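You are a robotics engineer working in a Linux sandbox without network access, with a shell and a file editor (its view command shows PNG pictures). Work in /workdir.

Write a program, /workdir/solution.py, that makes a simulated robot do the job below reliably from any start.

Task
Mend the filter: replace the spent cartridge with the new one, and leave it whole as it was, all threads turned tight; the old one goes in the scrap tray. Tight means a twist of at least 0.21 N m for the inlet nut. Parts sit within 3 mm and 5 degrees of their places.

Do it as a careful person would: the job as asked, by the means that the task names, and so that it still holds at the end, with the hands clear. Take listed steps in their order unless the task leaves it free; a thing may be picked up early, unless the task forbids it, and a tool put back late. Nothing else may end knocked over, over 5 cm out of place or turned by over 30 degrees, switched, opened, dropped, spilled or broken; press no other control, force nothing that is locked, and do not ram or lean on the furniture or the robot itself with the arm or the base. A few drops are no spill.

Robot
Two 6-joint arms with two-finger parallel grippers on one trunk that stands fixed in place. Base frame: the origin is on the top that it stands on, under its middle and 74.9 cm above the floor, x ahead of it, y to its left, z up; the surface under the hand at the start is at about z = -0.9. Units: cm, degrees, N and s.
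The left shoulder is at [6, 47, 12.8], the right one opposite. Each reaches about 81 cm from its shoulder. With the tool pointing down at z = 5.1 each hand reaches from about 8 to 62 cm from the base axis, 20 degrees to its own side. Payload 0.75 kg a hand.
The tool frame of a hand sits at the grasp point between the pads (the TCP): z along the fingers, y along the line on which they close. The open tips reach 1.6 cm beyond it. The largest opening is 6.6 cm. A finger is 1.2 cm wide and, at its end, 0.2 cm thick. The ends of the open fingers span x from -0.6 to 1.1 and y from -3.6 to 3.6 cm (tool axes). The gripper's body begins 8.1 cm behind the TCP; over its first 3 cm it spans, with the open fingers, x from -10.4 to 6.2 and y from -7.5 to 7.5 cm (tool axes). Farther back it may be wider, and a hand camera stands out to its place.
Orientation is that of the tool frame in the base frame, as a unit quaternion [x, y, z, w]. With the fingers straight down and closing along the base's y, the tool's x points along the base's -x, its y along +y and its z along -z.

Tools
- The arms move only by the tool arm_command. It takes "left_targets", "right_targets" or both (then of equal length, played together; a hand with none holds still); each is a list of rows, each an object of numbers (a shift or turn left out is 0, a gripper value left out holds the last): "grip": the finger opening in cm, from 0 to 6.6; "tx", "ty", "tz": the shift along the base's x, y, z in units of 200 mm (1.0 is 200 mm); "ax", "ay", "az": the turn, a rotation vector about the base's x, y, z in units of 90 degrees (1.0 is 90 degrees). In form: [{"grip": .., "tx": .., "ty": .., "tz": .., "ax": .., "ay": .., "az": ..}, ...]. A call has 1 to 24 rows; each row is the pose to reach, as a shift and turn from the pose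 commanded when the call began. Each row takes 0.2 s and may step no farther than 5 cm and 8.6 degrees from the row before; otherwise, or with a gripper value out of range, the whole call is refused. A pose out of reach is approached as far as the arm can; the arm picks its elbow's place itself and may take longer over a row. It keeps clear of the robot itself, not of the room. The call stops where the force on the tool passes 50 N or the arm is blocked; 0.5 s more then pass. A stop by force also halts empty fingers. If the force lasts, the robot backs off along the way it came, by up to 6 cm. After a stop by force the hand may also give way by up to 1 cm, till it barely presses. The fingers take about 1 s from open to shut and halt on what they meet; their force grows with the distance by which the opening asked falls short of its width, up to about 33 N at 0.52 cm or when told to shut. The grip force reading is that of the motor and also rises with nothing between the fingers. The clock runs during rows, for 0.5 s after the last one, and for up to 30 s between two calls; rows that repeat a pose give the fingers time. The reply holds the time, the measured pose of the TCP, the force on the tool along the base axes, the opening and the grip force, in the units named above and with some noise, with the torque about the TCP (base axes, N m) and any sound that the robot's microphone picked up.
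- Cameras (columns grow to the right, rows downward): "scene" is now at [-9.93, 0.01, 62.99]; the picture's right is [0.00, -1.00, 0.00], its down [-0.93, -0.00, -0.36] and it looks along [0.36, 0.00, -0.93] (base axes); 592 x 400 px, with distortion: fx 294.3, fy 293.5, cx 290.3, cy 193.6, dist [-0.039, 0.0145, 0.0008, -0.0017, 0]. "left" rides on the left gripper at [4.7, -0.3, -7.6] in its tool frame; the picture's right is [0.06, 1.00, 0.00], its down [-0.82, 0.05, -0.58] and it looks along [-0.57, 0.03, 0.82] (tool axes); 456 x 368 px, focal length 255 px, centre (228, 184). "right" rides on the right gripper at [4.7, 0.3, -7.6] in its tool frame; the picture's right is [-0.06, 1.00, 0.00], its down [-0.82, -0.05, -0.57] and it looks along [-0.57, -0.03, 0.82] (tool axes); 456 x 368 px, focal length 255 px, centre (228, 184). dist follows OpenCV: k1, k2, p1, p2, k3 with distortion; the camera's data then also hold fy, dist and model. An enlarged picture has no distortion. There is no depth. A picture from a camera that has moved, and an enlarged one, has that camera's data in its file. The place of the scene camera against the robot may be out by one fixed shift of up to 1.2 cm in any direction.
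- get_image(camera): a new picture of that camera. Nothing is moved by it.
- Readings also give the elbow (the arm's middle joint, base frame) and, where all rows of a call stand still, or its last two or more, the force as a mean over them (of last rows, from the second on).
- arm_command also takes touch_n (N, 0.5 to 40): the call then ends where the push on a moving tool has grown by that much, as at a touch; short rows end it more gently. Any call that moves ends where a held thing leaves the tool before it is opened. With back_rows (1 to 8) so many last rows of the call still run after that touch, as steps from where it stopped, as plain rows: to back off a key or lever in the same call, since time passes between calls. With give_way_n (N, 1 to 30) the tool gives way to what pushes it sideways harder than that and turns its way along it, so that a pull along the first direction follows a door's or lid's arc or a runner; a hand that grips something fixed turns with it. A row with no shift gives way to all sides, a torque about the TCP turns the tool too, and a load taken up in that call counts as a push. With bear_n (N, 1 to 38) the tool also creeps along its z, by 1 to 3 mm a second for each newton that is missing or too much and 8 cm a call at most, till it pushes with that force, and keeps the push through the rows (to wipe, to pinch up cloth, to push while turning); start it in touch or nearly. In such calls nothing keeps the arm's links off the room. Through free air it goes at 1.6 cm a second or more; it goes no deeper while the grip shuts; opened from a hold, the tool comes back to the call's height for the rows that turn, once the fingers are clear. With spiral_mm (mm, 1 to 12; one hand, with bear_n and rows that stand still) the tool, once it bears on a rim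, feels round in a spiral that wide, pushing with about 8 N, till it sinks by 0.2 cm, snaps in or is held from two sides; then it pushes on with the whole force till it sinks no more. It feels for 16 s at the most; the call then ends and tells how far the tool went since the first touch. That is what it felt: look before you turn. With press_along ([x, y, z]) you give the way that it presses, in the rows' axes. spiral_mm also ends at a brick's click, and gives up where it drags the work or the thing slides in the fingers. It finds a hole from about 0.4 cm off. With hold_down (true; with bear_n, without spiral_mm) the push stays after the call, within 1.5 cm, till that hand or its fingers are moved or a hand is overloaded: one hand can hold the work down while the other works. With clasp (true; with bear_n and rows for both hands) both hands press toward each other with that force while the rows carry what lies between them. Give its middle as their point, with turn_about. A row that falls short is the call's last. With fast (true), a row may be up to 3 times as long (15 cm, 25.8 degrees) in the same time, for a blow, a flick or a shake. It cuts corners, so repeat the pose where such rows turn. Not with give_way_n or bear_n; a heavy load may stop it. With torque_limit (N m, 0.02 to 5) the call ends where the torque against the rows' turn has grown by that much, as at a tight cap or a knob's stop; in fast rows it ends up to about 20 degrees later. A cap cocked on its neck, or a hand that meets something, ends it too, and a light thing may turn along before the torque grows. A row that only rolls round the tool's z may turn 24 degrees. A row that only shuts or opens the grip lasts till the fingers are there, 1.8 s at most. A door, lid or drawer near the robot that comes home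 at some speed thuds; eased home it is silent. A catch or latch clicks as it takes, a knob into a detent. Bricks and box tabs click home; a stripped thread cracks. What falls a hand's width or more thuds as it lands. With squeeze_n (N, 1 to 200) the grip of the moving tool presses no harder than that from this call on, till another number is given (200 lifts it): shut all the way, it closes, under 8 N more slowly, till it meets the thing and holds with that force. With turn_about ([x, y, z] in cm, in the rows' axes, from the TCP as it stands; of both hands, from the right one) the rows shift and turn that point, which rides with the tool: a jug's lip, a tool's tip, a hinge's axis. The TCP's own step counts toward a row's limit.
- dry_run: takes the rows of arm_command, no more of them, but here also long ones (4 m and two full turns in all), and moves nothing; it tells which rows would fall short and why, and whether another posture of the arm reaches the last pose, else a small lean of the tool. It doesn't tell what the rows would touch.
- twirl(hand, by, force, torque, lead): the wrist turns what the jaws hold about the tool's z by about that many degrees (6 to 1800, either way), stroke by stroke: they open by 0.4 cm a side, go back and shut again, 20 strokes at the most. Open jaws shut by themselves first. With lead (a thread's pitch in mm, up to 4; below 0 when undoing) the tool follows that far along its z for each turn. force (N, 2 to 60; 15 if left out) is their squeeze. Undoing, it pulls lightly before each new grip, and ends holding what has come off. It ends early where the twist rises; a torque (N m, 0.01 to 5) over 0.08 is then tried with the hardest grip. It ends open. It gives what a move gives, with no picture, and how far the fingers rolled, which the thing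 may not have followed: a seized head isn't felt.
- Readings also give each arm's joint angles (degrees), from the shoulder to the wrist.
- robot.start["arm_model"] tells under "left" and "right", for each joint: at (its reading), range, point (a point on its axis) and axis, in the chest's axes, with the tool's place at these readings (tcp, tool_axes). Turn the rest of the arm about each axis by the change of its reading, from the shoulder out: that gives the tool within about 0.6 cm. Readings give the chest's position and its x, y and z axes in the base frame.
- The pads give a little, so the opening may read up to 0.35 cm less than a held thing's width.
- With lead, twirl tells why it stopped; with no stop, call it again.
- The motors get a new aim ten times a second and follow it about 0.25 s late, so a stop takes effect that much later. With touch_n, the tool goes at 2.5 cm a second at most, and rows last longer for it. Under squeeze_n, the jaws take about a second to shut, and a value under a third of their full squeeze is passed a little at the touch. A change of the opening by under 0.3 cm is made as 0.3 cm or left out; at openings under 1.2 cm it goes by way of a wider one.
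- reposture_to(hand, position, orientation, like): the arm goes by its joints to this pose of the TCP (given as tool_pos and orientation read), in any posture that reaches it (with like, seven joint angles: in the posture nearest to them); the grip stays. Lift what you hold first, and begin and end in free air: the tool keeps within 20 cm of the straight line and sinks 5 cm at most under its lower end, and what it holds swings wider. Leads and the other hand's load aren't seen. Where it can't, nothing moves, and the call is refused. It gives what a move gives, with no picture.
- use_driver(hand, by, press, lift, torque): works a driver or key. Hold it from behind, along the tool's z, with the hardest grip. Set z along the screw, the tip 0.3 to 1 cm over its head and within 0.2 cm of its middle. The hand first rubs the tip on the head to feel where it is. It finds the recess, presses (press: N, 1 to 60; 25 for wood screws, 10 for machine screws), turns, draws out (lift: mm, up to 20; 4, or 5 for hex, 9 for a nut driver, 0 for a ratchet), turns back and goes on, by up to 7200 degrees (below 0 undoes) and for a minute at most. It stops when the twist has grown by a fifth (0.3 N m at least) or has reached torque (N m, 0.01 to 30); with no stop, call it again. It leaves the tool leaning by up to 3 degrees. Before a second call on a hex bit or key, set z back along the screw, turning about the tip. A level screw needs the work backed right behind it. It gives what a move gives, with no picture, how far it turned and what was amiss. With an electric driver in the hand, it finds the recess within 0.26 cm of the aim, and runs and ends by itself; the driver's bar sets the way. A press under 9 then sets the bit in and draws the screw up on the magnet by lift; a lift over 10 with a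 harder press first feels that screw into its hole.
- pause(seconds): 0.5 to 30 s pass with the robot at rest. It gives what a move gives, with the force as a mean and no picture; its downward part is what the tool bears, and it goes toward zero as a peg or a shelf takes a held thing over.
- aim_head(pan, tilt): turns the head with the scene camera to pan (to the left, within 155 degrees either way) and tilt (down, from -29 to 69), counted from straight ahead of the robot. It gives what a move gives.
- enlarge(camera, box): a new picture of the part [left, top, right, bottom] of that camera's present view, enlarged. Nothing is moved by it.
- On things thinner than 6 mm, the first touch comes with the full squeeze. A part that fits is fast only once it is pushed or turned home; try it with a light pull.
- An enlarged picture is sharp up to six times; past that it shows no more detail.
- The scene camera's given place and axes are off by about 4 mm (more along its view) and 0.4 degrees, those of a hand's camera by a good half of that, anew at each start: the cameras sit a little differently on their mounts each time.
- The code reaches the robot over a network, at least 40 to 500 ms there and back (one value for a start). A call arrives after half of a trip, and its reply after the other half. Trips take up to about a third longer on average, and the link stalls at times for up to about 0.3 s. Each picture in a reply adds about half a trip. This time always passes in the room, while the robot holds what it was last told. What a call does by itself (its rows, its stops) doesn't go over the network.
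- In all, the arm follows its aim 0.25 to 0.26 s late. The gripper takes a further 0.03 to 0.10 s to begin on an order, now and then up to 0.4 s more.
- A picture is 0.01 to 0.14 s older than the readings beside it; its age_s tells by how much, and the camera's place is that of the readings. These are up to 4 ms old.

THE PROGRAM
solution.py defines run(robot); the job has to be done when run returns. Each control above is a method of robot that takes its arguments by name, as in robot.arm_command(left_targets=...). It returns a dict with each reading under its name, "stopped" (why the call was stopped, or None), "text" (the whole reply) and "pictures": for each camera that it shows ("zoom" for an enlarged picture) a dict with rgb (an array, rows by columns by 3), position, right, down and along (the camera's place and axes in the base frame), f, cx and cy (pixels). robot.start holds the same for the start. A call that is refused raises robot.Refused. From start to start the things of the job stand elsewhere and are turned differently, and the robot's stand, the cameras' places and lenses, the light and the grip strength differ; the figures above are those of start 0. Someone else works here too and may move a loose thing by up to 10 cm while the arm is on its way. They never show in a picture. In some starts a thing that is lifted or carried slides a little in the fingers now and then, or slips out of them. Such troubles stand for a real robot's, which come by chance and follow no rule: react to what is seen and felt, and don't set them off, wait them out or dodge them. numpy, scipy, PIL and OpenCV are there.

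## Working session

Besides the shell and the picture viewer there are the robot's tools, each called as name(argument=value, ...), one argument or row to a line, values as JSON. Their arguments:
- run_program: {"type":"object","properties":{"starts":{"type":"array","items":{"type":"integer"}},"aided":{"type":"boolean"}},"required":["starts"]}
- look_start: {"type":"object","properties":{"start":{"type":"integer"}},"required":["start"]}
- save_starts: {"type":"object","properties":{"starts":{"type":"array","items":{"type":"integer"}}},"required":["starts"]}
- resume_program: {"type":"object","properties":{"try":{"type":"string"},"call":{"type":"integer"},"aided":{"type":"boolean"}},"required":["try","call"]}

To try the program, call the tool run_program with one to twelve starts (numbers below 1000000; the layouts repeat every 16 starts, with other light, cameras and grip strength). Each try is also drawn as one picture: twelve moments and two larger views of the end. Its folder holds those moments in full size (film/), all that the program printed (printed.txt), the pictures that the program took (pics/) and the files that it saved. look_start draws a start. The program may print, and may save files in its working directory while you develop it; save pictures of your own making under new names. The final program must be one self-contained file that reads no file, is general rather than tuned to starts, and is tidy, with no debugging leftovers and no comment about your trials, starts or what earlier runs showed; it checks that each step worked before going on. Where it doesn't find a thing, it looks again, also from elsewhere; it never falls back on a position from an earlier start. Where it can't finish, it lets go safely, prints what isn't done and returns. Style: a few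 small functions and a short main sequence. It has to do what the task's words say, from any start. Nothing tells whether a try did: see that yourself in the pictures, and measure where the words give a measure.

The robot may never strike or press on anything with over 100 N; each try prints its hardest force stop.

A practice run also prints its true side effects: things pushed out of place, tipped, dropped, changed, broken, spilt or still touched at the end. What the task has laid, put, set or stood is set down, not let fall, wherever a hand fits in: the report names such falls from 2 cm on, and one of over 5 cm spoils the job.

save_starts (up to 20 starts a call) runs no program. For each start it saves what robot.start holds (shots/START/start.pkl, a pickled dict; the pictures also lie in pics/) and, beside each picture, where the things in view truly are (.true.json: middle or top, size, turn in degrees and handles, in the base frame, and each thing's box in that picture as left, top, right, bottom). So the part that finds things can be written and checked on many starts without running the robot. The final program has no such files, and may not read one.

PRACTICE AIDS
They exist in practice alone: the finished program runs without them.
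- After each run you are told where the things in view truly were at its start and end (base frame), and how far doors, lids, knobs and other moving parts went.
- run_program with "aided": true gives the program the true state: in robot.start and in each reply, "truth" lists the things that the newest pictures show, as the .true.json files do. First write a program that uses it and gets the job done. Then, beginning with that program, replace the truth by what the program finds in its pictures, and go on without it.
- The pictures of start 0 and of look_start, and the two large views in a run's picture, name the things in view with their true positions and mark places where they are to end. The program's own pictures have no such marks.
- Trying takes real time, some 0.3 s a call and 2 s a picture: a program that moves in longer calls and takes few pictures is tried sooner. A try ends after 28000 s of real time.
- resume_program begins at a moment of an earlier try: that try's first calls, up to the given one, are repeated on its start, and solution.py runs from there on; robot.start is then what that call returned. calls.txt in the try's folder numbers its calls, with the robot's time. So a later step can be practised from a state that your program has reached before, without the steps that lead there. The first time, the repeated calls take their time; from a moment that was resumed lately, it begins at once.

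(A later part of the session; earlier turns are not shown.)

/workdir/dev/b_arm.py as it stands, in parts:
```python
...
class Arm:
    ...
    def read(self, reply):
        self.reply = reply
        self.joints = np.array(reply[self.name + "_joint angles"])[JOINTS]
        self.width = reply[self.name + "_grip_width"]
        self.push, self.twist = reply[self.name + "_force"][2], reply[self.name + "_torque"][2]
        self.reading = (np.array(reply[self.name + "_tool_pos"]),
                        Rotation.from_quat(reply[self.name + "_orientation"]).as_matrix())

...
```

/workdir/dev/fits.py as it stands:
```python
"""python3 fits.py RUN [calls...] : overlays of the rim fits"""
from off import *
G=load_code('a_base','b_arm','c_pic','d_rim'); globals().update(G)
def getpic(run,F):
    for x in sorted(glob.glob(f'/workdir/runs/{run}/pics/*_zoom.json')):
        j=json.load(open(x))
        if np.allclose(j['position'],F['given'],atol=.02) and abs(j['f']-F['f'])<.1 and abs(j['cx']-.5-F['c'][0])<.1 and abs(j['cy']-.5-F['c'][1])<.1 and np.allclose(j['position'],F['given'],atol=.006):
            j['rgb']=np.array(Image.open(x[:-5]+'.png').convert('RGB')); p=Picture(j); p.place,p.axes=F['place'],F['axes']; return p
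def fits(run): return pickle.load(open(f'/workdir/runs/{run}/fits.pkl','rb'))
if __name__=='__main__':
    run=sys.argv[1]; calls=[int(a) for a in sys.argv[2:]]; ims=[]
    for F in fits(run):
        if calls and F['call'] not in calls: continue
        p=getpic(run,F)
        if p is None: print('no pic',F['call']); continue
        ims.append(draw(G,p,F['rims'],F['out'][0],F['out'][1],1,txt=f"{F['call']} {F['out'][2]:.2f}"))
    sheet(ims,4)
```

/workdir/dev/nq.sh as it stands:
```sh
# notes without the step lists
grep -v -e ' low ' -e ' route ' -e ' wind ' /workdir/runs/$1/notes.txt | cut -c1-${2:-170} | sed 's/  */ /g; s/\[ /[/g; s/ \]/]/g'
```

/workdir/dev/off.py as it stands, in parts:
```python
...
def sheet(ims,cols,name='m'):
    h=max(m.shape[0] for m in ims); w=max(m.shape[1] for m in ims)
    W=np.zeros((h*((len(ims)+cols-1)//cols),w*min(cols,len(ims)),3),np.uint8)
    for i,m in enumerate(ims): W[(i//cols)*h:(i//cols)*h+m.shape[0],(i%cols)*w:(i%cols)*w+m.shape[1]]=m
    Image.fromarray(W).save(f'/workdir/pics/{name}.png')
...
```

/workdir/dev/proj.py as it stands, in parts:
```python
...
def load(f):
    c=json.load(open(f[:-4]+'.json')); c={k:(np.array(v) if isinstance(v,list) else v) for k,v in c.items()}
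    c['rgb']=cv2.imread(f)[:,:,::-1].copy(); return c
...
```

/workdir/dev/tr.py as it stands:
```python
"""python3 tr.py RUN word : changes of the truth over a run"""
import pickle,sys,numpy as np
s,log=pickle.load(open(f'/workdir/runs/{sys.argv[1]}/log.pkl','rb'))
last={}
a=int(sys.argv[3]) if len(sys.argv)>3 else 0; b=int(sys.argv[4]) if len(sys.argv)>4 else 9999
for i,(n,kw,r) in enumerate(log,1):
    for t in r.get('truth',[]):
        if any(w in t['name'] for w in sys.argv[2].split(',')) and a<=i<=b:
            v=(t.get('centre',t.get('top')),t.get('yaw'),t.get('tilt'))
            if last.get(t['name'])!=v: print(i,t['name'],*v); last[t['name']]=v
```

run_program(
  starts=[82,86,87,88,89,90,91,93,94,95],
  aided=true,
)

```text
start 82: the program ran to its end; ended at 1106 s after 590 calls; force stops 0; side effects: none; picture: runs/036_start82/film.png
truly, at the start (base frame, cm): new cartridge middle [9.3, -7.4, 1.3], turned -179.0 degrees; filter housing middle [12.4, 10.3, 8.2], turned -90.0 degrees; inlet nut middle [12.4, 10.3, 14.2], turned -90.0 degrees; scrap top [9.2, -24.6, -0.2], turned -90.0 degrees; leaflet middle [33.6, 14.0, 13.4], turned -75.0 degrees; scrap tray middle [9.2, -24.6, 1.2], turned -90.0 degrees
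truly, at the end (base frame, cm): filter housing middle [12.4, 10.3, 8.2], turned -90.0 degrees; inlet nut middle [12.4, 10.3, 14.2], turned 144.0 degrees; spent cartridge middle [8.7, -24.5, 1.7], turned -120.0 degrees; scrap top [9.2, -24.6, -0.2], turned -90.0 degrees; leaflet middle [33.6, 14.0, 13.4], turned -75.0 degrees; scrap tray middle [9.2, -24.6, 1.2], turned -90.0 degrees
The filter is mended.

start 86: the program ran to its end; ended at 312 s after 213 calls; force stops 0; side effects: sf nut on the floor; picture: runs/036_start86/film.png
truly, at the start (base frame, cm): new cartridge middle [12.8, -8.5, 1.2], turned -123.0 degrees; filter housing middle [12.6, 12.6, 8.2], turned -100.0 degrees; inlet nut middle [12.6, 12.6, 14.5], turned -37.0 degrees; scrap top [3.7, -21.4, -0.3], turned -100.0 degrees; leaflet middle [39.3, 14.1, 12.4], turned -118.0 degrees
truly, at the end (base frame, cm): new cartridge middle [12.8, -8.5, 1.2], turned -123.0 degrees; filter housing middle [12.6, 12.6, 8.2], turned -100.0 degrees; scrap top [3.7, -21.4, -0.3], turned -100.0 degrees; leaflet middle [39.3, 14.1, 12.4], turned -118.0 degrees
Stopped, as the inlet nut is nowhere to be seen. Not done: inlet nut set aside; housing set aside; pile of rings set aside; spent cartridge put in the scrap tray; new cartridge fitted to the filter; pile of rings fitted to the filter; housing fitted to the filter; inlet nut fitted to the filter

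start 87: the program ran to its end; ended at 1138 s after 581 calls; force stops 0; side effects: none; picture: runs/036_start87/film.png
truly, at the start (base frame, cm): new cartridge middle [23.7, 7.1, 1.7], turned -136.0 degrees; filter housing middle [13.4, 8.3, 8.6], turned -78.0 degrees; inlet nut middle [13.4, 8.3, 14.6], turned 46.0 degrees; scrap top [22.2, -12.8, 0.3], turned -163.0 degrees; leaflet middle [45.1, 18.4, 13.7], turned -73.0 degrees; scrap tray middle [22.2, -12.8, 1.5], turned -163.0 degrees
truly, at the end (base frame, cm): filter housing middle [13.4, 8.4, 8.6], turned -78.0 degrees; inlet nut middle [13.4, 8.3, 14.5], turned 6.0 degrees; spent cartridge middle [21.8, -12.3, 2.1], turned -96.0 degrees; scrap top [22.2, -12.8, 0.3], turned -163.0 degrees; leaflet middle [45.1, 18.4, 13.7], turned -73.0 degrees; scrap tray middle [22.2, -12.8, 1.5], turned -163.0 degrees
The filter is mended.

start 88: the program ran to its end; ended at 897 s after 550 calls; force stops 0; side effects: none; picture: runs/036_start88/film.png
truly, at the start (base frame, cm): new cartridge middle [17.5, 6.9, 1.8], turned -60.0 degrees; filter housing middle [13.8, -11.4, 8.8], turned 100.0 degrees; inlet nut middle [13.8, -11.4, 14.8], turned 40.0 degrees; scrap top [10.4, 23.6, 0.4], turned 100.0 degrees; scrap tray middle [10.4, 23.6, 1.7], turned 100.0 degrees
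truly, at the end (base frame, cm): filter housing middle [13.8, -11.3, 8.8], turned 101.0 degrees; inlet nut middle [13.8, -11.4, 14.7], turned -76.0 degrees; spent cartridge middle [10.2, 22.8, 2.2], turned 88.0 degrees; scrap top [10.4, 23.6, 0.4], turned 100.0 degrees; scrap tray middle [10.4, 23.6, 1.7], turned 100.0 degrees
The filter is mended.

start 89: the program ran to its end; ended at 1207 s after 679 calls; force stops 0; side effects: none; picture: runs/036_start89/film.png
truly, at the start (base frame, cm): new cartridge middle [5.6, -9.0, 0.9], turned -131.0 degrees; filter housing middle [8.6, 4.4, 7.5], turned -93.0 degrees; inlet nut middle [8.6, 4.4, 13.3], turned 14.0 degrees; scrap top [1.7, -23.3, -0.5], turned -102.0 degrees; leaflet middle [24.5, -1.5, 11.6], turned -100.0 degrees; scrap tray middle [1.7, -23.3, 0.7], turned -102.0 degrees
truly, at the end (base frame, cm): filter housing middle [8.6, 4.5, 7.5], turned -93.0 degrees; inlet nut middle [8.6, 4.4, 13.2], turned -57.0 degrees; spent cartridge middle [1.6, -22.6, 1.3], turned -35.0 degrees; scrap top [1.7, -23.3, -0.5], turned -102.0 degrees
The filter is mended.

start 90: the program ran to its end; ended at 908 s after 566 calls; force stops 0; side effects: none; picture: runs/036_start90/film.png
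truly, at the start (base frame, cm): new cartridge middle [11.0, 4.1, 1.1], turned 127.0 degrees; filter housing middle [20.3, 10.6, 7.7], turned -96.0 degrees; inlet nut middle [20.3, 10.6, 13.4], turned 51.0 degrees; scrap top [7.6, -17.1, -0.2], turned 76.0 degrees; leaflet middle [39.9, -4.1, 12.5], turned -98.0 degrees; scrap tray middle [7.6, -17.1, 1.1], turned 76.0 degrees
truly, at the end (base frame, cm): filter housing middle [20.3, 10.6, 7.7], turned -5.0 degrees; inlet nut middle [20.3, 10.6, 13.3], turned -37.0 degrees; spent cartridge middle [7.6, -16.8, 1.5], turned -117.0 degrees; scrap top [7.6, -17.1, -0.2], turned 76.0 degrees
The filter is mended.

start 91: the program ran to its end; ended at 1008 s after 594 calls; force stops 0; side effects: none; picture: runs/036_start91/film.png
truly, at the start (base frame, cm): new cartridge middle [15.0, -9.4, 1.2], turned 27.0 degrees; filter housing middle [11.9, 10.8, 7.9], turned -85.0 degrees; inlet nut middle [11.9, 10.8, 13.8], turned 128.0 degrees; scrap top [12.2, -24.3, -0.2], turned -85.0 degrees; leaflet middle [35.8, 9.7, 12.8], turned -75.0 degrees; scrap tray middle [12.2, -24.3, 1.1], turned -85.0 degrees
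truly, at the end (base frame, cm): filter housing middle [11.9, 10.9, 7.9], turned -84.0 degrees; inlet nut middle [11.9, 10.8, 13.7], turned 164.0 degrees; spent cartridge middle [12.0, -24.4, 1.6], turned -123.0 degrees; scrap top [12.2, -24.2, -0.2], turned -85.0 degrees; scrap tray middle [12.2, -24.2, 1.1], turned -85.0 degrees; leaflet middle [35.8, 9.7, 12.8], turned -75.0 degrees
The filter is mended.

start 93: the program ran to its end; ended at 666 s after 392 calls; force stops 0; side effects: none; picture: runs/036_start93/film.png
truly, at the start (base frame, cm): new cartridge middle [21.3, -5.0, 1.2], turned -69.0 degrees; filter housing middle [13.2, 5.4, 7.8], turned -102.0 degrees; inlet nut middle [13.2, 5.4, 13.5], turned -5.0 degrees; scrap top [2.9, -28.1, -0.1], turned -102.0 degrees; leaflet middle [45.1, -2.5, 12.3], turned -102.0 degrees; scrap tray middle [2.9, -28.1, 1.2], turned -102.0 degrees
truly, at the end (base frame, cm): outlet screen middle [13.2, 5.4, 3.8], turned -102.0 degrees; new cartridge middle [25.2, 0.5, 1.5], turned -45.0 degrees; mineral bead cup middle [28.4, 12.3, 0.4], turned -109.0 degrees; sediment pad middle [28.4, 12.3, 1.9], turned -109.0 degrees; inlet screen middle [28.4, 12.3, 2.9], turned -109.0 degrees; filter housing middle [20.4, 20.1, 3.9], turned -84.0 degrees; inlet nut middle [6.1, 19.8, 0.7], turned -164.0 degrees; spent cartridge middle [3.2, -28.7, 1.6], turned -117.0 degrees; scrap top [2.9, -28.1, -0.1], turned -102.0 degrees; scrap tray middle [2.9, -28.1, 1.2], turned -102.0 degrees
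Stopped, as the new cartridge is nowhere to be seen. Not done: new cartridge fitted to the filter; pile of rings fitted to the filter; housing fitted to the filter; inlet nut fitted to the filter

start 94: the program ran to its end; ended at 1213 s after 604 calls; force stops 0; side effects: none; picture: runs/036_start94/film.png
truly, at the start (base frame, cm): new cartridge middle [18.6, 11.9, 1.0], turned 135.0 degrees; filter housing middle [12.1, -9.1, 7.7], turned 102.0 degrees; inlet nut middle [12.1, -9.1, 13.6], turned 7.0 degrees; scrap top [8.0, 25.8, -0.4], turned 102.0 degrees; scrap tray middle [8.0, 25.8, 1.0], turned 102.0 degrees
truly, at the end (base frame, cm): filter housing middle [12.1, -9.1, 7.7], turned 103.0 degrees; inlet nut middle [12.1, -9.1, 13.5], turned 177.0 degrees; spent cartridge middle [7.7, 24.9, 1.4], turned 102.0 degrees; scrap top [8.0, 25.8, -0.4], turned 102.0 degrees; scrap tray middle [8.0, 25.8, 1.0], turned 102.0 degrees
The filter is mended.

start 95: the program ran to its end; ended at 877 s after 585 calls; force stops 0; side effects: none; picture: runs/036_start95/film.png
truly, at the start (base frame, cm): new cartridge middle [24.9, 11.4, 1.3], turned 72.0 degrees; filter housing middle [14.9, 10.0, 8.0], turned -101.0 degrees; inlet nut middle [14.9, 10.0, 13.7], turned -101.0 degrees; scrap top [5.3, -23.8, -0.1], turned -101.0 degrees; leaflet middle [42.1, -2.1, 12.4], turned -114.0 degrees; scrap tray middle [5.3, -23.8, 1.2], turned -101.0 degrees
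truly, at the end (base frame, cm): outlet screen middle [14.9, 10.0, 3.9], turned -102.0 degrees; new cartridge middle [14.9, 10.1, 6.2], turned -16.0 degrees; mineral bead cup middle [14.9, 10.0, 8.9], turned -112.0 degrees; sediment pad middle [14.9, 10.0, 10.4], turned -111.0 degrees; filter housing middle [15.8, 31.9, 2.1], turned -156.0 degrees; inlet nut middle [4.4, 22.2, 0.8], turned 33.0 degrees; spent cartridge middle [5.1, -23.8, 1.7], turned -119.0 degrees; scrap top [5.3, -23.8, -0.1], turned -101.0 degrees; scrap tray middle [5.3, -23.8, 1.2], turned -101.0 degrees
Stopped, as the housing is nowhere to be seen. Not done: housing fitted to the filter; inlet nut fitted to the filter
```

```bash
cd /workdir/dev; for r in 82 86 87 88 89 90 91 93 94 95; do echo == $r; grep -e MISSED -e SOUND -e LOCATED -e tight ../runs/036_start$r/notes.txt | cut -c1-160; done; sh nq.sh 036_start86 | sed -n '/\[10[0-9]\]/,/\[14[0-9]\]/p' | head -30; python3 tr.py 036_start86 nut 90 200
```

```text
== 82
[44] LOCATED new cartridge [ 8.75 -8.05  2.83]
[581] tight [0.35 0.45]
== 86
[43] LOCATED new cartridge [13.59 -8.46  3.34]
[118] SOUND ['heard: thud, thud, thud']
[118] MISSED the left hand did not get there (stopped in row 15 (left hand): the held thing left the tool; the commanded pose is now the measured one)
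== 87
[44] LOCATED new cartridge [23.76  7.27  3.7 ]
[572] tight [0.41 0.34 0.29 0.27 0.2  0.06 0.25 0.3  0.42 0.52]
== 88
[43] LOCATED new cartridge [18.54  6.78  3.72]
[541] tight [0.48]
== 89
[42] LOCATED new cartridge [ 5.47 -8.75  2.56]
[670] tight [0.28 0.09 0.14 0.22 0.21 0.28 0.34 0.34 0.38 0.42 0.19 0.21 0.15 0.25 0.33 0.42]
== 90
[45] LOCATED new cartridge [10.97  4.34  2.75]
[557] tight [0.42 0.34 0.19 0.27 0.38 0.45]
== 91
[44] LOCATED new cartridge [14.79 -9.65  2.79]
[585] tight [0.25 0.06 0.21 0.32 0.42 0.5 ]
== 93
[45] LOCATED new cartridge [20.91 -5.2   2.72]
[225] MISSED the right hand did not get there (stopped in row 4 (right hand): the held thing left the tool; the commanded pose is now the measured one)
[305] MISSED the left hand did not get there (stopped in row 5 (left hand): the held thing left the tool; the commanded pose is now the measured one)
== 94
[44] LOCATED new cartridge [19.62 11.45  2.98]
[595] tight [0.21 0.06 0.23 0.33 0.47]
== 95
[44] LOCATED new cartridge [24.56 11.12  3.02]
[514] MISSED the housing does not go down to its place
[515] SOUND ['heard: thud']
[543] MISSED the left hand did not get there (stopped in row 5 (left hand): the held thing left the tool; the commanded pose is now the measured one)
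[105] look inlet nut [13.42 12.6 16.53] [-0.01 -0.04 0.16] 1.16
[109] grasp inlet nut [0. 0.03 -0.13 -0.01 0.07 -0.09] 2.96 3.19
[116] in hand inlet nut [-0. 0.01 -0.13] [0.2 -0.35 0.] 1.21 [1.08] 2.96
[118] STOPPED stopped in row 15 (left hand): the held thing left the tool; the commanded pose is now the measured one
[118] SOUND ['heard: thud, thud, thud']
[118] MISSED the left hand did not get there (stopped in row 15 (left hand): the held thing left the tool; the commanded pose is now the measured one)
[126] spot inlet nut 1.20 [7.37 16.06 3.95] [0.12 -1.73 1.82] 0.11
[127] spot inlet nut 11 [13.17 17.86 3.66] [5.92 0.06 1.53] 0.47
[128] spot inlet nut 2.50 [38.83 -3.03 4.88] [-1.33 2.74 2.75] 0.27
[129] spot inlet nut 2.50 [38.59 2.46 2.41] [1.04 -0.02 0.27] 0.48
[130] spot inlet nut 2.50 [52.8 -9.51 4.17] [0.44 0.41 2.04] 0.27
[131] spot new cartridge 1.20 [13.93 -8.59 2.49] [0.34 -0.13 -0.85] 1.46
[134] spot inlet nut 1.20 [7.5 16.2 3.51] [0.25 -1.6 1.37] 0.11
[135] spot inlet nut 11 [12.86 17.63 4.46] [5.62 -0.16 2.33] 0.47
[136] spot inlet nut 2.50 [41.9 -3.62 2.98] [1.74 2.39 0.84] 0.25
[137] spot inlet nut 2.50 [38.6 2.46 2.39] [1.05 -0.02 0.25] 0.48
[138] spot inlet nut 2.50 [51.82 -13.58 2.88] [1.75 -1.77 0.75] 0.14
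[141] spot inlet nut 1.20 [8.53 17.36 -0.62] [1.28 -0.43 -2.75] 0.09
90 inlet nut [12.6, 12.6, 15.0] 85.0 0
99 inlet nut [12.6, 12.6, 15.2] 25.0 0
101 inlet nut [12.6, 12.6, 15.2] 26.0 0
110 inlet nut [12.6, 12.6, 15.3] -35.0 0
111 inlet nut [12.6, 12.7, 15.4] -34.0 0
112 inlet nut [12.6, 12.7, 15.6] -34.0 0
113 inlet nut [12.6, 12.6, 15.8] -34.0 0
114 inlet nut [12.6, 12.6, 16.0] -34.0 0
115 inlet nut [12.6, 12.6, 19.0] -34.0 0
117 inlet nut [12.6, 12.6, 18.9] -34.0 0
118 inlet nut [-54.9, 15.5, -72.2] 134.0 58
119 inlet nut [-63.5, 6.3, -73.1] -125.0 90
120 inlet nut [-63.6, 6.0, -73.1] -125.0 90
```

```bash
cd /workdir/dev; sh nq.sh 036_start93 | sed -n '/plan new/,$p' | head -24; python3 tr.py 036_start93 new 200 400;  sh nq.sh 036_start95 | sed -n '/plan housing/,/plan pile/p' | head -40; python3 tr.py 036_start95 housing 100 600
```

```text
[294] plan new cartridge [7.31 0. 8.88] left [20.91 -5.2 1.82 0. 0. 0.] [12.8 5.15 6.56 0. 0. 0.] True
[296] look new cartridge [20.9 -5.31 2.66] [-0.01 -0.12 -0.06] 1.54
[301] grasp new cartridge [0.03 -0.08 -0.14 -0.34 -0.32 -0.1] 4.05 4.19
[303] in hand new cartridge [-0.04 0.03 -0.08] [-0.06 -0.14 -0.] 1.38 [1.4] 4.05
[305] STOPPED stopped in row 5 (left hand): the held thing left the tool; the commanded pose is now the measured one
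[305] MISSED the left hand did not get there (stopped in row 5 (left hand): the held thing left the tool; the commanded pose is now the measured one)
[312] spot inlet nut 1.20 [6. 19.63 0.89] [0.08 -0.11 -0.86] 1.19
[313] spot housing 1.20 [20.59 20.11 6.8] [0.44 0.31 -1.44] 1.39
[314] spot pile of rings 1.20 [28.52 12.17 2.04] [0.39 0.24 -1.12] 1.49
[315] spot spent cartridge 1.20 [3.18 -29.17 2.06] [0.21 -0.62 -1.09] 1.27
[316] spot new cartridge 1.20 [22.66 -1.42 0.13] [2.07 -0.66 -2.59] 0.12
[317] spot new cartridge 11 [23.55 0.69 4.31] [2.95 1.46 1.59] 0.36
[318] spot new cartridge 2.50 [24.65 0.68 2.28] [1.19 0.87 -0.43] 0.33
[321] spot new cartridge 1.20 [22.62 -1.34 0.02] [2.03 -0.58 -2.7] 0.12
[322] spot new cartridge 11 [22.96 0.67 5.31] [2.37 1.44 2.59] 0.36
[323] spot new cartridge 2.50 [22.88 0.67 5.42] [-0.58 0.86 2.7] 0.33
[326] spot new cartridge 1.20 [21.81 -0.89 1.42] [1.22 -0.13 -1.3] 0.12
[327] spot new cartridge 11 [22.86 1.18 4.75] [2.26 1.94 2.03] 0.35
[328] spot new cartridge 2.50 [25.28 0.98 1.] [1.95 0.74 -1.72] 0.33
[331] spot new cartridge 1.20 [21.82 -0.39 1.92] [1.23 0.38 -0.8] 0.14
[332] spot new cartridge 11 [24.81 0.55 1.55] [4.21 1.31 -1.17] 0.35
[333] spot new cartridge 2.50 [24.16 0.47 2.69] [1.17 1.09 -0.03] 0.30
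[333] views 1099 8.65
[336] spot new cartridge 1.20 [21.79 -0.16 2.66] [1.19 0.6 -0.06] 0.09
200 new cartridge [21.3, -5.0, 1.2] -69.0 0
301 new cartridge [21.4, -5.0, 1.2] -69.0 0
302 new cartridge [21.3, -4.9, 3.4] -69.0 0
303 new cartridge [21.3, -4.9, 3.5] -69.0 0
304 new cartridge [21.3, -4.9, 5.6] -68.0 0
305 new cartridge [25.2, 0.5, 1.5] -45.0 90
[138] plan housing [1.69] left [14.46 9.7 10.67 0. 0. 0.] [18. 26. 6.7 0. 0. 0.] True
[140] look housing [14.49 9.63 12.43] [0.03 -0.07 0.06] 1.04
[143] grasp housing [-0.04 -0.05 -0.12 -0.26 -0.04 0.39] 4.95 5.09
[145] in hand housing [0.14 0.04 -0.25] [0.18 -0.21 0.] 1.35 [1.63] 4.95
[148] in hand housing [-0.02 -0.03 0.08] [0.06 -0.47 0.] 1.39 [1.47] 4.95
[153] down housing [-0.02 -0.06 0.25 0.1 0.2 0.24]
[157] look housing [17.93 25.84 8.46] [-0.05 -0.11 -0.19] 1.62
[161] spot inlet nut 1.20 [4. 21.95 1.7] [0.03 -0.03 -0.34] 1.16
[162] spot housing 1.20 [18.04 26.07 8.08] [0.11 0.23 -0.38] 1.33
[163] spot new cartridge 1.20 [24.7 11.16 2.77] [0.14 0.04 -0.25] 1.31
[163] plan pile of rings [2.18] left [14.46 9.7 9.92 0. 0. 0.] [-2. 14. 1.57 -30. 0. 0.] True
[385] plan housing [6.69 0.] left [17.93 25.84 6.76 0. 0. 0.] [14.46 9.7 10.67 0. 0. 0.] True
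[387] look housing [17.93 25.82 8.46] [-0. -0.03 -0.] 1.56
[389] grasp housing [0. -0.05 0. -0.08 -0.28 -0.] 4.95 5.09
[391] in hand housing [0.09 -0.05 -0.2] [0.18 -0.3 0.] 1.40 [1.5] 4.95
[394] in hand housing [-0.02 0.06 0.04] [-0.13 0.18 -0.] 1.29 [1.32] 4.95
[414] thread housing [-0.07 -0.08 -4.59 -0.09 0.23 0.02] 4.55
[419] thread housing [-0.11 -0.07 -0.58 -0.04 0.05 0.16] 4.57
[435] thread housing [-0.07 -0.18 -3.81 0.02 -0.2 0.12] 1.34
[440] thread housing [-0.07 0.02 -0.68 -0.19 -0.43 0.01] 1.27
[441] in hand housing [-0.11 -0.03 0.44] [-1.42 -0.1 0.01] 1.26 [1.45] 4.95
[446] thread housing [-0.05 -0.14 -0.58 -0.18 -0.28 0.19] 0.93
[451] thread housing [0.14 0.02 -0.65 -0.09 -0.21 0.43] 0.86
[457] thread housing [-0.01 -0.02 -0.71 -0.26 -0.1 0.03] 0.80
[462] thread housing [0.19 -0.11 -0.58 -0.13 -0.29 0.35] 0.92
[463] in hand housing [-0. 0.02 0.02] [-0.13 0.21 0.] 1.29 [1.92] 4.95
[470] thread housing [0.03 0.11 -0.95 -0.08 0.05 0.05] 0.53
[475] thread housing [-0.05 -0.21 -0.6 -0.32 -0.19 0.12] 0.89
[480] thread housing [0.26 0.07 -0.56 -0.29 -0.44 0.34] 0.92
[487] thread housing [-0.03 0.06 -0.94 -0.55 -0. -0.03] 0.54
[488] in hand housing [0. -0.04 0.02] [0.22 -0.06 -0.] 1.26 [1.59] 4.95
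[494] thread housing [0.13 -0.17 -0.58 -0.19 -0.2 0.28] 0.88
[499] thread housing [0.21 0.15 -0.59 -0.07 0.04 0.39] 0.88
[505] thread housing [-0.12 -0.1 -0.59 -0.24 0.06 0.06] 0.87
[511] thread housing [0.21 -0.09 -0.59 -0. 0.01 0.71] 0.87
[512] in hand housing [0.07 0.02 -0.18] [0.66 -0.01 -0.01] 1.22 [1.88] 4.95
[514] MISSED the housing does not go down to its place
[515] SOUND ['heard: thud']
[519] spot inlet nut 1.20 [3.99 21.93 1.75] [0.02 -0.04 -0.29] 1.15
[520] spot spent cartridge 1.20 [5.04 -24.31 2.77] [0.16 -0.55 -0.47] 1.23
100 filter housing [14.9, 10.0, 8.0] -101.0 0
144 filter housing [14.9, 10.1, 10.7] -101.0 0
146 filter housing [14.8, 10.1, 20.4] -101.0 0
147 filter housing [18.5, 26.2, 9.1] -84.0 0
149 filter housing [18.4, 26.3, 4.9] -83.0 0
150 filter housing [18.3, 26.2, 4.5] -84.0 1
151 filter housing [18.3, 26.2, 4.2] -84.0 1
152 filter housing [18.3, 26.2, 4.1] -84.0 1
154 filter housing [18.3, 26.2, 4.0] -84.0 0
390 filter housing [18.3, 26.3, 7.1] -84.0 1
392 filter housing [18.2, 26.3, 9.1] -84.0 0
393 filter housing [14.1, 13.9, 20.1] -100.0 1
395 filter housing [14.8, 10.1, 17.3] -101.0 0
396 filter housing [15.0, 10.0, 17.5] -100.0 0
397 filter housing [14.9, 10.0, 17.4] -100.0 0
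398 filter housing [14.9, 10.0, 17.2] -101.0 0
399 filter housing [14.9, 10.0, 16.8] -101.0 0
400 filter housing [14.9, 10.0, 16.5] -101.0 0
401 filter housing [14.9, 10.0, 16.3] -101.0 0
402 filter housing [14.8, 10.1, 15.9] -101.0 0
403 filter housing [14.9, 10.0, 15.7] -101.0 0
404 filter housing [14.8, 10.0, 15.3] -101.0 0
405 filter housing [14.8, 10.0, 14.9] -101.0 0
406 filter housing [14.8, 10.0, 14.8] -101.0 0
407 filter housing [14.8, 10.0, 14.4] -101.0 0
408 filter housing [14.8, 10.0, 14.1] -101.0 0
409 filter housing [14.8, 10.0, 13.9] -101.0 0
410 filter housing [14.8, 10.0, 13.1] -102.0 1
411 filter housing [14.8, 10.0, 12.9] -102.0 1
412 filter housing [14.8, 10.0, 12.5] -102.0 1
414 filter housing [14.8, 9.9, 12.5] -102.0 1
415 filter housing [14.8, 10.0, 13.0] -102.0 1
416 filter housing [14.7, 10.0, 12.9] -102.0 1
417 filter housing [14.8, 10.0, 12.6] -102.0 1
418 filter housing [14.8, 10.0, 12.5] -102.0 1
420 filter housing [14.8, 10.1, 12.9] -102.0 1
421 filter housing [14.8, 9.9, 13.0] -102.0 1
422 filter housing [14.8, 9.9, 12.7] -102.0 1
423 filter housing [14.8, 9.9, 12.4] -102.0 1
424 filter housing [14.8, 9.9, 12.1] -102.0 1
425 filter housing [14.8, 9.9, 11.9] -102.0 1
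426 filter housing [14.8, 9.9, 11.5] -102.0 1
427 filter housing [14.8, 9.9, 11.2] -102.0 1
428 filter housing [14.8, 9.9, 10.9] -102.0 1
429 filter housing [14.8, 9.9, 10.6] -102.0 1
430 filter housing [14.8, 9.9, 10.3] -102.0 1
431 filter housing [14.8, 9.9, 9.9] -102.0 1
432 filter housing [14.8, 9.9, 9.6] -102.0 1
433 filter housing [14.8, 9.9, 9.4] -102.0 1
434 filter housing [14.8, 9.9, 9.3] -102.0 1
436 filter housing [14.8, 9.9, 9.6] -102.0 2
437 filter housing [14.8, 10.1, 9.4] -102.0 2
438 filter housing [14.8, 10.1, 9.3] -102.0 2
439 filter housing [14.8, 10.1, 9.2] -102.0 1
442 filter housing [14.8, 10.1, 9.4] -102.0 2
443 filter housing [14.8, 9.9, 9.6] -102.0 1
444 filter housing [14.8, 9.9, 9.5] -102.0 1
445 filter housing [14.8, 9.9, 9.3] -102.0 1
447 filter housing [14.8, 9.9, 9.6] -102.0 1
448 filter housing [15.0, 10.1, 9.4] -102.0 2
450 filter housing [15.0, 10.1, 9.2] -102.0 1
452 filter housing [15.0, 10.1, 9.4] -102.0 2
453 filter housing [14.8, 10.0, 9.5] -102.0 1
454 filter housing [14.8, 10.0, 9.4] -102.0 1
455 filter housing [14.8, 10.0, 9.2] -102.0 1
456 filter housing [14.9, 10.0, 9.1] -102.0 1
458 filter housing [14.8, 10.0, 9.5] -102.0 1
459 filter housing [15.1, 10.0, 9.7] -102.0 1
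460 filter housing [15.0, 10.0, 9.5] -102.0 1
461 filter housing [15.0, 9.9, 9.3] -102.0 1
464 filter housing [15.0, 10.0, 9.5] -102.0 2
465 filter housing [14.9, 10.1, 9.6] -102.0 1
466 filter housing [14.9, 10.2, 9.4] -102.0 1
467 filter housing [14.9, 10.2, 9.2] -102.0 1
468 filter housing [14.9, 10.2, 8.9] -102.0 1
469 filter housing [14.9, 10.1, 8.9] -102.0 1
471 filter housing [14.9, 10.2, 9.3] -102.0 1
472 filter housing [14.8, 10.0, 9.6] -102.0 1
473 filter housing [14.8, 9.9, 9.4] -102.0 1
474 filter housing [14.8, 9.8, 9.3] -102.0 1
476 filter housing [14.8, 9.9, 9.5] -102.0 1
477 filter housing [15.1, 10.1, 9.5] -102.0 2
478 filter housing [15.1, 10.1, 9.3] -102.0 1
481 filter housing [15.1, 10.1, 9.5] -102.0 2
482 filter housing [14.8, 10.1, 9.4] -102.0 1
483 filter housing [14.8, 10.1, 9.3] -102.0 1
484 filter housing [14.8, 10.1, 9.1] -102.0 1
485 filter housing [14.8, 10.1, 8.9] -102.0 1
486 filter housing [14.8, 10.1, 8.9] -103.0 1
489 filter housing [14.8, 10.1, 9.3] -103.0 1
490 filter housing [15.0, 10.0, 9.6] -102.0 1
491 filter housing [15.0, 9.9, 9.4] -102.0 1
492 filter housing [15.0, 9.9, 9.3] -102.0 1
495 filter housing [15.0, 9.9, 9.6] -102.0 1
496 filter housing [15.0, 10.2, 9.6] -102.0 1
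497 filter housing [15.0, 10.2, 9.4] -102.0 1
498 filter housing [15.1, 10.2, 9.3] -102.0 1
500 filter housing [15.0, 10.2, 9.7] -102.0 1
501 filter housing [14.7, 10.0, 9.8] -103.0 1
502 filter housing [14.7, 10.0, 9.5] -103.0 1
503 filter housing [14.7, 9.9, 9.3] -103.0 1
506 filter housing [14.7, 9.9, 9.8] -102.0 1
507 filter housing [15.1, 10.0, 9.6] -102.0 1
508 filter housing [15.1, 10.0, 9.5] -102.0 1
509 filter housing [15.1, 9.9, 9.3] -102.0 1
513 filter housing [15.1, 10.0, 9.7] -102.0 1
514 filter housing [14.9, 10.2, 9.4] -102.0 1
515 filter housing [14.7, 10.3, 20.5] -102.0 1
564 filter housing [15.8, 31.9, 2.1] -156.0 90
```

```bash
cd /workdir/dev; for w in "outlet" "new" "bead" "sediment" "inlet screen"; do python3 tr.py 036_start95 "$w" 340 600 | awk 'NR%3==1' | tail -12; done; sh nq.sh 036_start95 | sed -n '/\[520\]/,/\[565\]/p' | head -20; python3 fits.py 036_start95 441 512; cat /tmp/paper1.txt | grep -v ' ok ' | cut -c1-260; wc -l /tmp/paper1.txt
```

```text
340 outlet screen [15.0, 10.0, 3.9] -101.0 0
340 new cartridge [14.9, 10.1, 6.2] -2.0 0
415 new cartridge [14.9, 10.0, 6.2] -2.0 0
437 new cartridge [14.9, 10.1, 6.2] -2.0 0
452 new cartridge [14.9, 10.1, 6.2] -4.0 0
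460 new cartridge [14.9, 10.0, 6.2] -4.0 0
471 new cartridge [14.9, 10.1, 6.2] -4.0 0
477 new cartridge [14.9, 10.1, 6.2] -5.0 0
486 new cartridge [14.9, 10.1, 6.2] -8.0 1
489 new cartridge [14.9, 10.1, 6.2] -8.0 0
496 new cartridge [14.9, 10.1, 6.2] -9.0 0
502 new cartridge [14.9, 10.1, 6.2] -11.0 0
515 new cartridge [14.9, 10.1, 6.2] -16.0 0
373 mineral bead cup [14.9, 10.1, 8.9] -100.0 0
418 mineral bead cup [14.9, 10.0, 8.9] -99.0 1
428 mineral bead cup [14.9, 10.0, 8.9] -97.0 0
443 mineral bead cup [14.9, 10.0, 8.9] -98.0 0
453 mineral bead cup [14.9, 10.1, 8.9] -100.0 0
465 mineral bead cup [14.9, 10.1, 8.9] -100.0 0
473 mineral bead cup [14.9, 10.0, 8.9] -100.0 0
481 mineral bead cup [15.0, 10.1, 8.9] -101.0 0
486 mineral bead cup [14.9, 10.0, 8.9] -103.0 1
497 mineral bead cup [15.0, 10.1, 8.9] -104.0 0
506 mineral bead cup [14.9, 10.0, 8.9] -105.0 0
515 mineral bead cup [14.9, 10.0, 8.9] -112.0 0
373 sediment pad [14.9, 10.1, 10.4] -100.0 0
418 sediment pad [14.9, 10.0, 10.4] -99.0 1
422 sediment pad [14.9, 10.0, 10.4] -97.0 0
443 sediment pad [14.9, 10.0, 10.4] -98.0 0
460 sediment pad [14.9, 10.0, 10.4] -99.0 0
471 sediment pad [14.9, 10.1, 10.4] -100.0 0
477 sediment pad [15.0, 10.1, 10.4] -100.0 0
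484 sediment pad [14.9, 10.0, 10.4] -102.0 0
490 sediment pad [14.9, 10.0, 10.4] -102.0 0
496 sediment pad [15.0, 10.1, 10.4] -104.0 0
501 sediment pad [14.9, 10.0, 10.4] -106.0 0
507 sediment pad [15.0, 10.0, 10.4] -105.0 0
415 inlet screen [14.9, 10.1, 11.4] -99.0 0
421 inlet screen [14.9, 10.1, 11.4] -97.0 0
443 inlet screen [14.9, 10.0, 11.4] -99.0 0
459 inlet screen [14.9, 10.0, 11.4] -100.0 0
469 inlet screen [15.0, 10.0, 11.4] -100.0 1
476 inlet screen [14.9, 10.0, 11.4] -99.0 0
481 inlet screen [15.0, 10.1, 11.4] -100.0 0
489 inlet screen [14.9, 10.1, 11.4] -101.0 0
495 inlet screen [15.0, 10.0, 11.5] -102.0 1
501 inlet screen [14.9, 10.0, 11.4] -106.0 0
506 inlet screen [14.9, 10.0, 11.4] -103.0 0
513 inlet screen [15.0, 10.0, 11.5] -106.0 1
[520] spot spent cartridge 1.20 [5.04 -24.31 2.77] [0.16 -0.55 -0.47] 1.23
[522] in hand housing [0.01 -0. 0.1] [0.44 0.1 -0.] 1.38 [1.66] 4.95
[528] down housing [-0.02 -0.02 0.17 -0.06 0.12 -0.11]
[532] look housing [18.03 25.91 8.44] [0.05 -0.07 -0.12] 1.58
[536] spot housing 1.20 [18.14 26.19 8.06] [0.11 0.28 -0.38] 1.31
[536] plan housing [6.69 0.] left [18.03 25.91 6.74 0. 0. 0.] [14.46 9.7 10.67 0. 0. 0.] True
[538] look housing [18.04 25.92 8.45] [0.01 0.01 0.01] 1.56
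[540] grasp housing [0.01 -0.04 0.05 -0.05 -0.1 0.05] 4.95 5.09
[542] in hand housing [0.06 -0.03 -0.15] [0.09 -0.41 0.] 1.40 [1.47] 4.95
[543] STOPPED stopped in row 5 (left hand): the held thing left the tool; the commanded pose is now the measured one
[543] MISSED the left hand did not get there (stopped in row 5 (left hand): the held thing left the tool; the commanded pose is now the measured one)
[550] spot inlet nut 1.20 [4. 21.95 1.71] [0.03 -0.03 -0.33] 1.15
[551] spot housing 1.20 [16.28 26.21 9.57] [-1.72 0.19 1.17] 0.07
[552] spot housing 11 [12.73 25.94 10.22] [-5.26 -0.08 1.82] 0.35
[553] spot spent cartridge 1.20 [5.03 -24.29 2.83] [0.15 -0.53 -0.41] 1.23
[556] spot housing 1.20 [16.68 26.58 8.75] [-1.32 0.56 0.35] 0.07
[557] spot housing 11 [12.45 25.63 10.84] [-5.55 -0.39 2.44] 0.35
[560] spot housing 1.20 [16.26 24.88 10.24] [-1.73 -1.14 1.84] 0.06
[561] spot housing 11 [15.05 26.07 5.92] [-2.95 0.05 -2.48] 0.32
[564] spot housing 1.20 [19.4 27.94 6.68] [1.41 1.92 -1.72] 0.06
122 /tmp/paper1.txt
```

View /workdir/runs/036_start95/film.png

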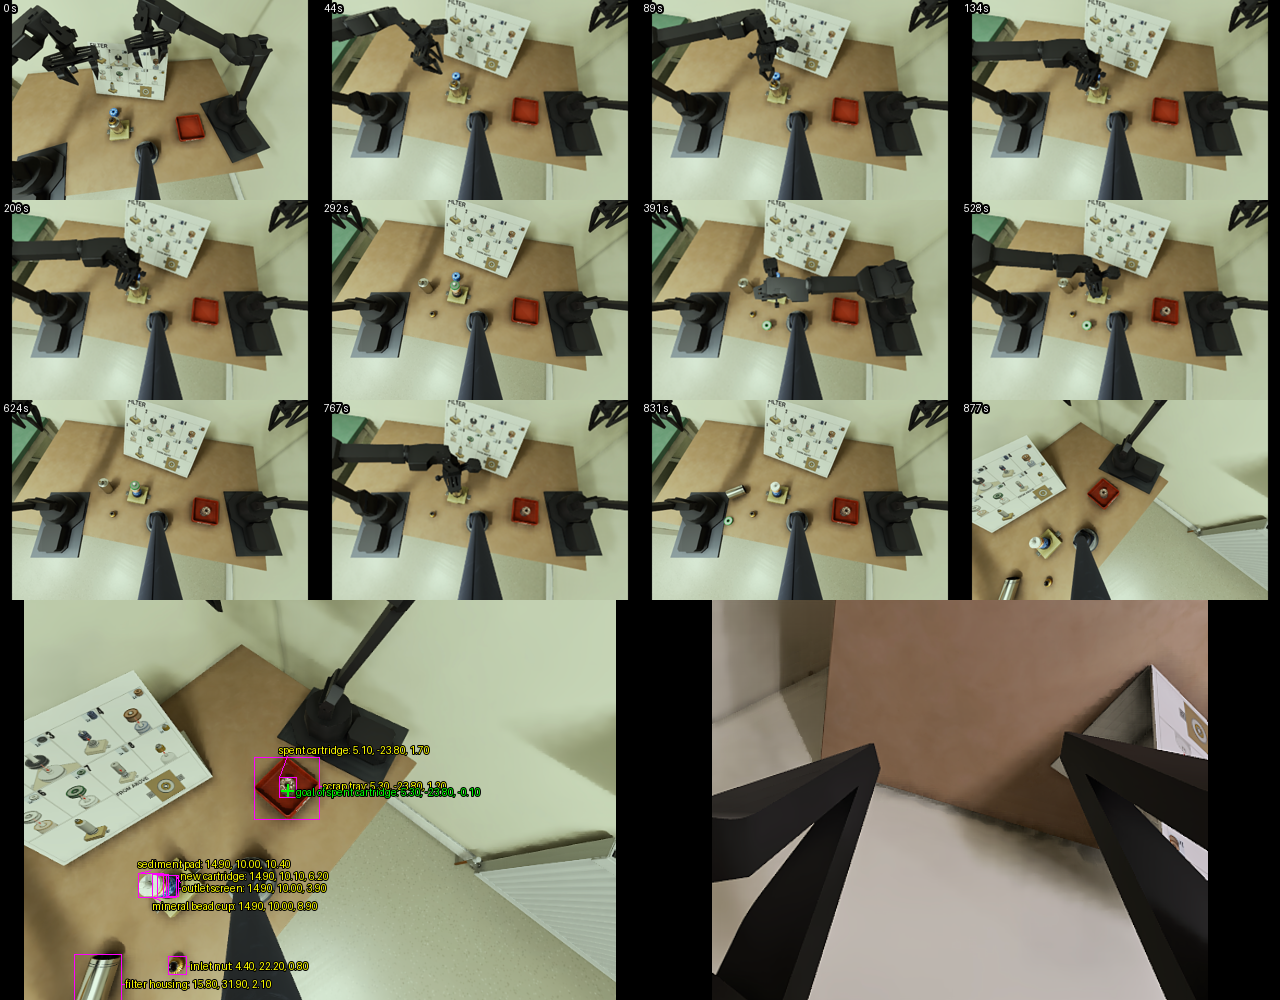

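```bash
cd /workdir/dev; cat > slips.py <<'E'
import pickle,os,re,sys
n=0
for run in sorted(os.listdir('../runs')):
    if run[:3]<(sys.argv[1] if len(sys.argv)>1 else '025') or not os.path.exists(f'../runs/{run}/log.pkl'): continue
    start,log=pickle.load(open(f'../runs/{run}/log.pkl','rb')); n+=1
    notes=open(f'../runs/{run}/notes.txt').read().split('\n')
    for i,(name,kw,r) in enumerate(log):
        if r.get('stopped') and 'held thing' in r['stopped']:
            g=[l for l in notes if ' grasp ' in l and int(l[1:l.index(']')])<=i+1][-1]
            part=g.split(' grasp ')[1].split(' [')[0]
            key={'inlet nut':'nut','pile of rings':'bead','rings':'bead'}.get(part,part)
            seq=[(k+1,t['centre'],t['tilt']) for k,(_,_,q) in enumerate(log) for t in q.get('truth',[]) if key in t['name']]
            b=[s for s in seq if s[0]<=i]; a=[s for s in seq if s[0]>i+3]
            print(run,i+1,part,'before',b[-1] if b else None,'after',a[0] if a else None)
print(n,'runs')
E
python3 slips.py; python3 - <<'E'
import pickle
start,log=pickle.load(open('/workdir/runs/036_start95/log.pkl','rb'))
T={}
for _,_,r in log:
    for t in r.get('truth',[]): T.setdefault(t['name'],t)
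for t in T.values(): print({k:v for k,v in t.items() if k!='box'})
E
```

```text
027_start34 590 inlet nut before (589, [12.4, 10.3, 15.1], 0) after (593, [12.4, 10.3, 15.1], 0)
027_start34 841 inlet nut before (840, [-1.7, 17.9, 5.7], 0) after (844, [6.5, 17.5, 1.0], 90)
028_start44 325 spent cartridge before (324, [5.1, 8.9, 7.9], 0) after (328, [5.1, 8.9, 5.9], 0)
028_start46 70 inlet nut before (69, [12.1, -9.1, 13.5], 0) after (73, [12.1, -9.1, 13.5], 0)
028_start46 109 inlet nut before (108, [12.1, -9.1, 13.5], 0) after (112, [12.1, -9.1, 13.5], 0)
028_start46 152 inlet nut before (151, [12.1, -9.1, 13.5], 0) after (155, [12.1, -9.1, 13.5], 0)
028_start46 192 inlet nut before (191, [12.1, -9.1, 13.5], 0) after (195, [12.1, -9.1, 13.5], 0)
028_start46 220 inlet nut before (219, [12.1, -9.1, 13.5], 0) after (223, [12.1, -9.1, 13.5], 0)
028_start46 259 inlet nut before (258, [12.1, -9.1, 13.5], 0) after (262, [12.1, -9.1, 13.5], 0)
028_start46 297 inlet nut before (296, [12.1, -9.1, 13.5], 0) after (300, [12.1, -9.1, 13.5], 0)
032_start80 429 inlet nut before (428, [-1.4, 22.1, 0.3], 0) after (432, [-0.9, 22.5, 0.3], 0)
036_start86 118 inlet nut before (117, [12.6, 12.6, 18.9], 0) after (121, [-63.6, 6.0, -73.1], 90)
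036_start93 225 spent cartridge before (224, [13.2, 5.4, 8.5], 1) after (228, [13.2, 5.5, 6.0], 0)
036_start93 305 new cartridge before (304, [21.3, -4.9, 5.6], 0) after (308, [25.2, 0.5, 1.5], 90)
036_start95 543 housing before (515, [14.7, 10.3, 20.5], 1) after (564, [15.8, 31.9, 2.1], 90)
43 runs
{'name': 'new cartridge', 'centre': [24.9, 11.4, 1.3], 'size': [4.2, 4.2, 3.6], 'yaw': 72.0, 'tilt': 0, 'foot_top_z': [-0.5, 3.1]}
{'name': 'filter housing', 'centre': [14.9, 10.0, 8.0], 'size': [5.1, 5.0, 9.0], 'yaw': -101.0, 'tilt': 0, 'foot_top_z': [3.5, 12.5]}
{'name': 'inlet nut', 'centre': [14.9, 10.0, 13.7], 'size': [3.0, 3.0, 2.4], 'yaw': -101.0, 'tilt': 0, 'foot_top_z': [12.5, 14.9]}
{'name': 'scrap', 'top': [5.3, -23.8, -0.1], 'size': [11.7, 11.7], 'yaw': -101.0}
{'name': 'leaflet', 'centre': [42.1, -2.1, 12.4], 'size': [40.8, 18.7, 25.8], 'yaw': -114.0, 'tilt': 0, 'foot_top_z': [-0.5, 25.3]}
{'name': 'scrap tray', 'centre': [5.3, -23.8, 1.2], 'size': [12.3, 12.3, 3.4], 'yaw': -101.0, 'tilt': 0, 'foot_top_z': [-0.5, 3.0]}
{'name': 'inlet screen', 'centre': [14.9, 10.1, 11.4], 'size': [4.2, 4.2, 0.9], 'yaw': -101.0, 'tilt': 0, 'foot_top_z': [11.0, 11.9]}
{'name': 'spent cartridge', 'centre': [14.9, 10.1, 6.2], 'size': [4.2, 4.2, 3.6], 'yaw': -101.0, 'tilt': 0, 'foot_top_z': [4.4, 8.0]}
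{'name': 'outlet screen', 'centre': [14.9, 10.1, 3.9], 'size': [4.2, 4.2, 0.9], 'yaw': -101.0, 'tilt': 0, 'foot_top_z': [3.5, 4.4]}
{'name': 'mineral bead cup', 'centre': [14.9, 10.1, 8.9], 'size': [4.2, 4.2, 1.9], 'yaw': -101.0, 'tilt': 0, 'foot_top_z': [8.0, 9.8]}
{'name': 'sediment pad', 'centre': [14.9, 10.1, 10.4], 'size': [4.2, 4.2, 1.1], 'yaw': -101.0, 'tilt': 0, 'foot_top_z': [9.8, 11.0]}
```

```bash
cd /workdir/dev; python3 - <<'E'
from off import *
ims=[]
for run in ('036_start95','036_start93'):
    fs=[f for f in sorted(glob.glob(f'../runs/{run}/pics/*_left.png')) if '/000' not in f][:4]
    print(fs)
    ims+=[np.array(Image.open(f).convert('RGB')) for f in fs]
sheet(ims,4)
E
```

```text
['../runs/036_start95/pics/615_left.png', '../runs/036_start95/pics/619_left.png', '../runs/036_start95/pics/624_left.png', '../runs/036_start95/pics/629_left.png']
['../runs/036_start93/pics/286_left.png', '../runs/036_start93/pics/290_left.png', '../runs/036_start93/pics/375_left.png', '../runs/036_start93/pics/382_left.png']
```

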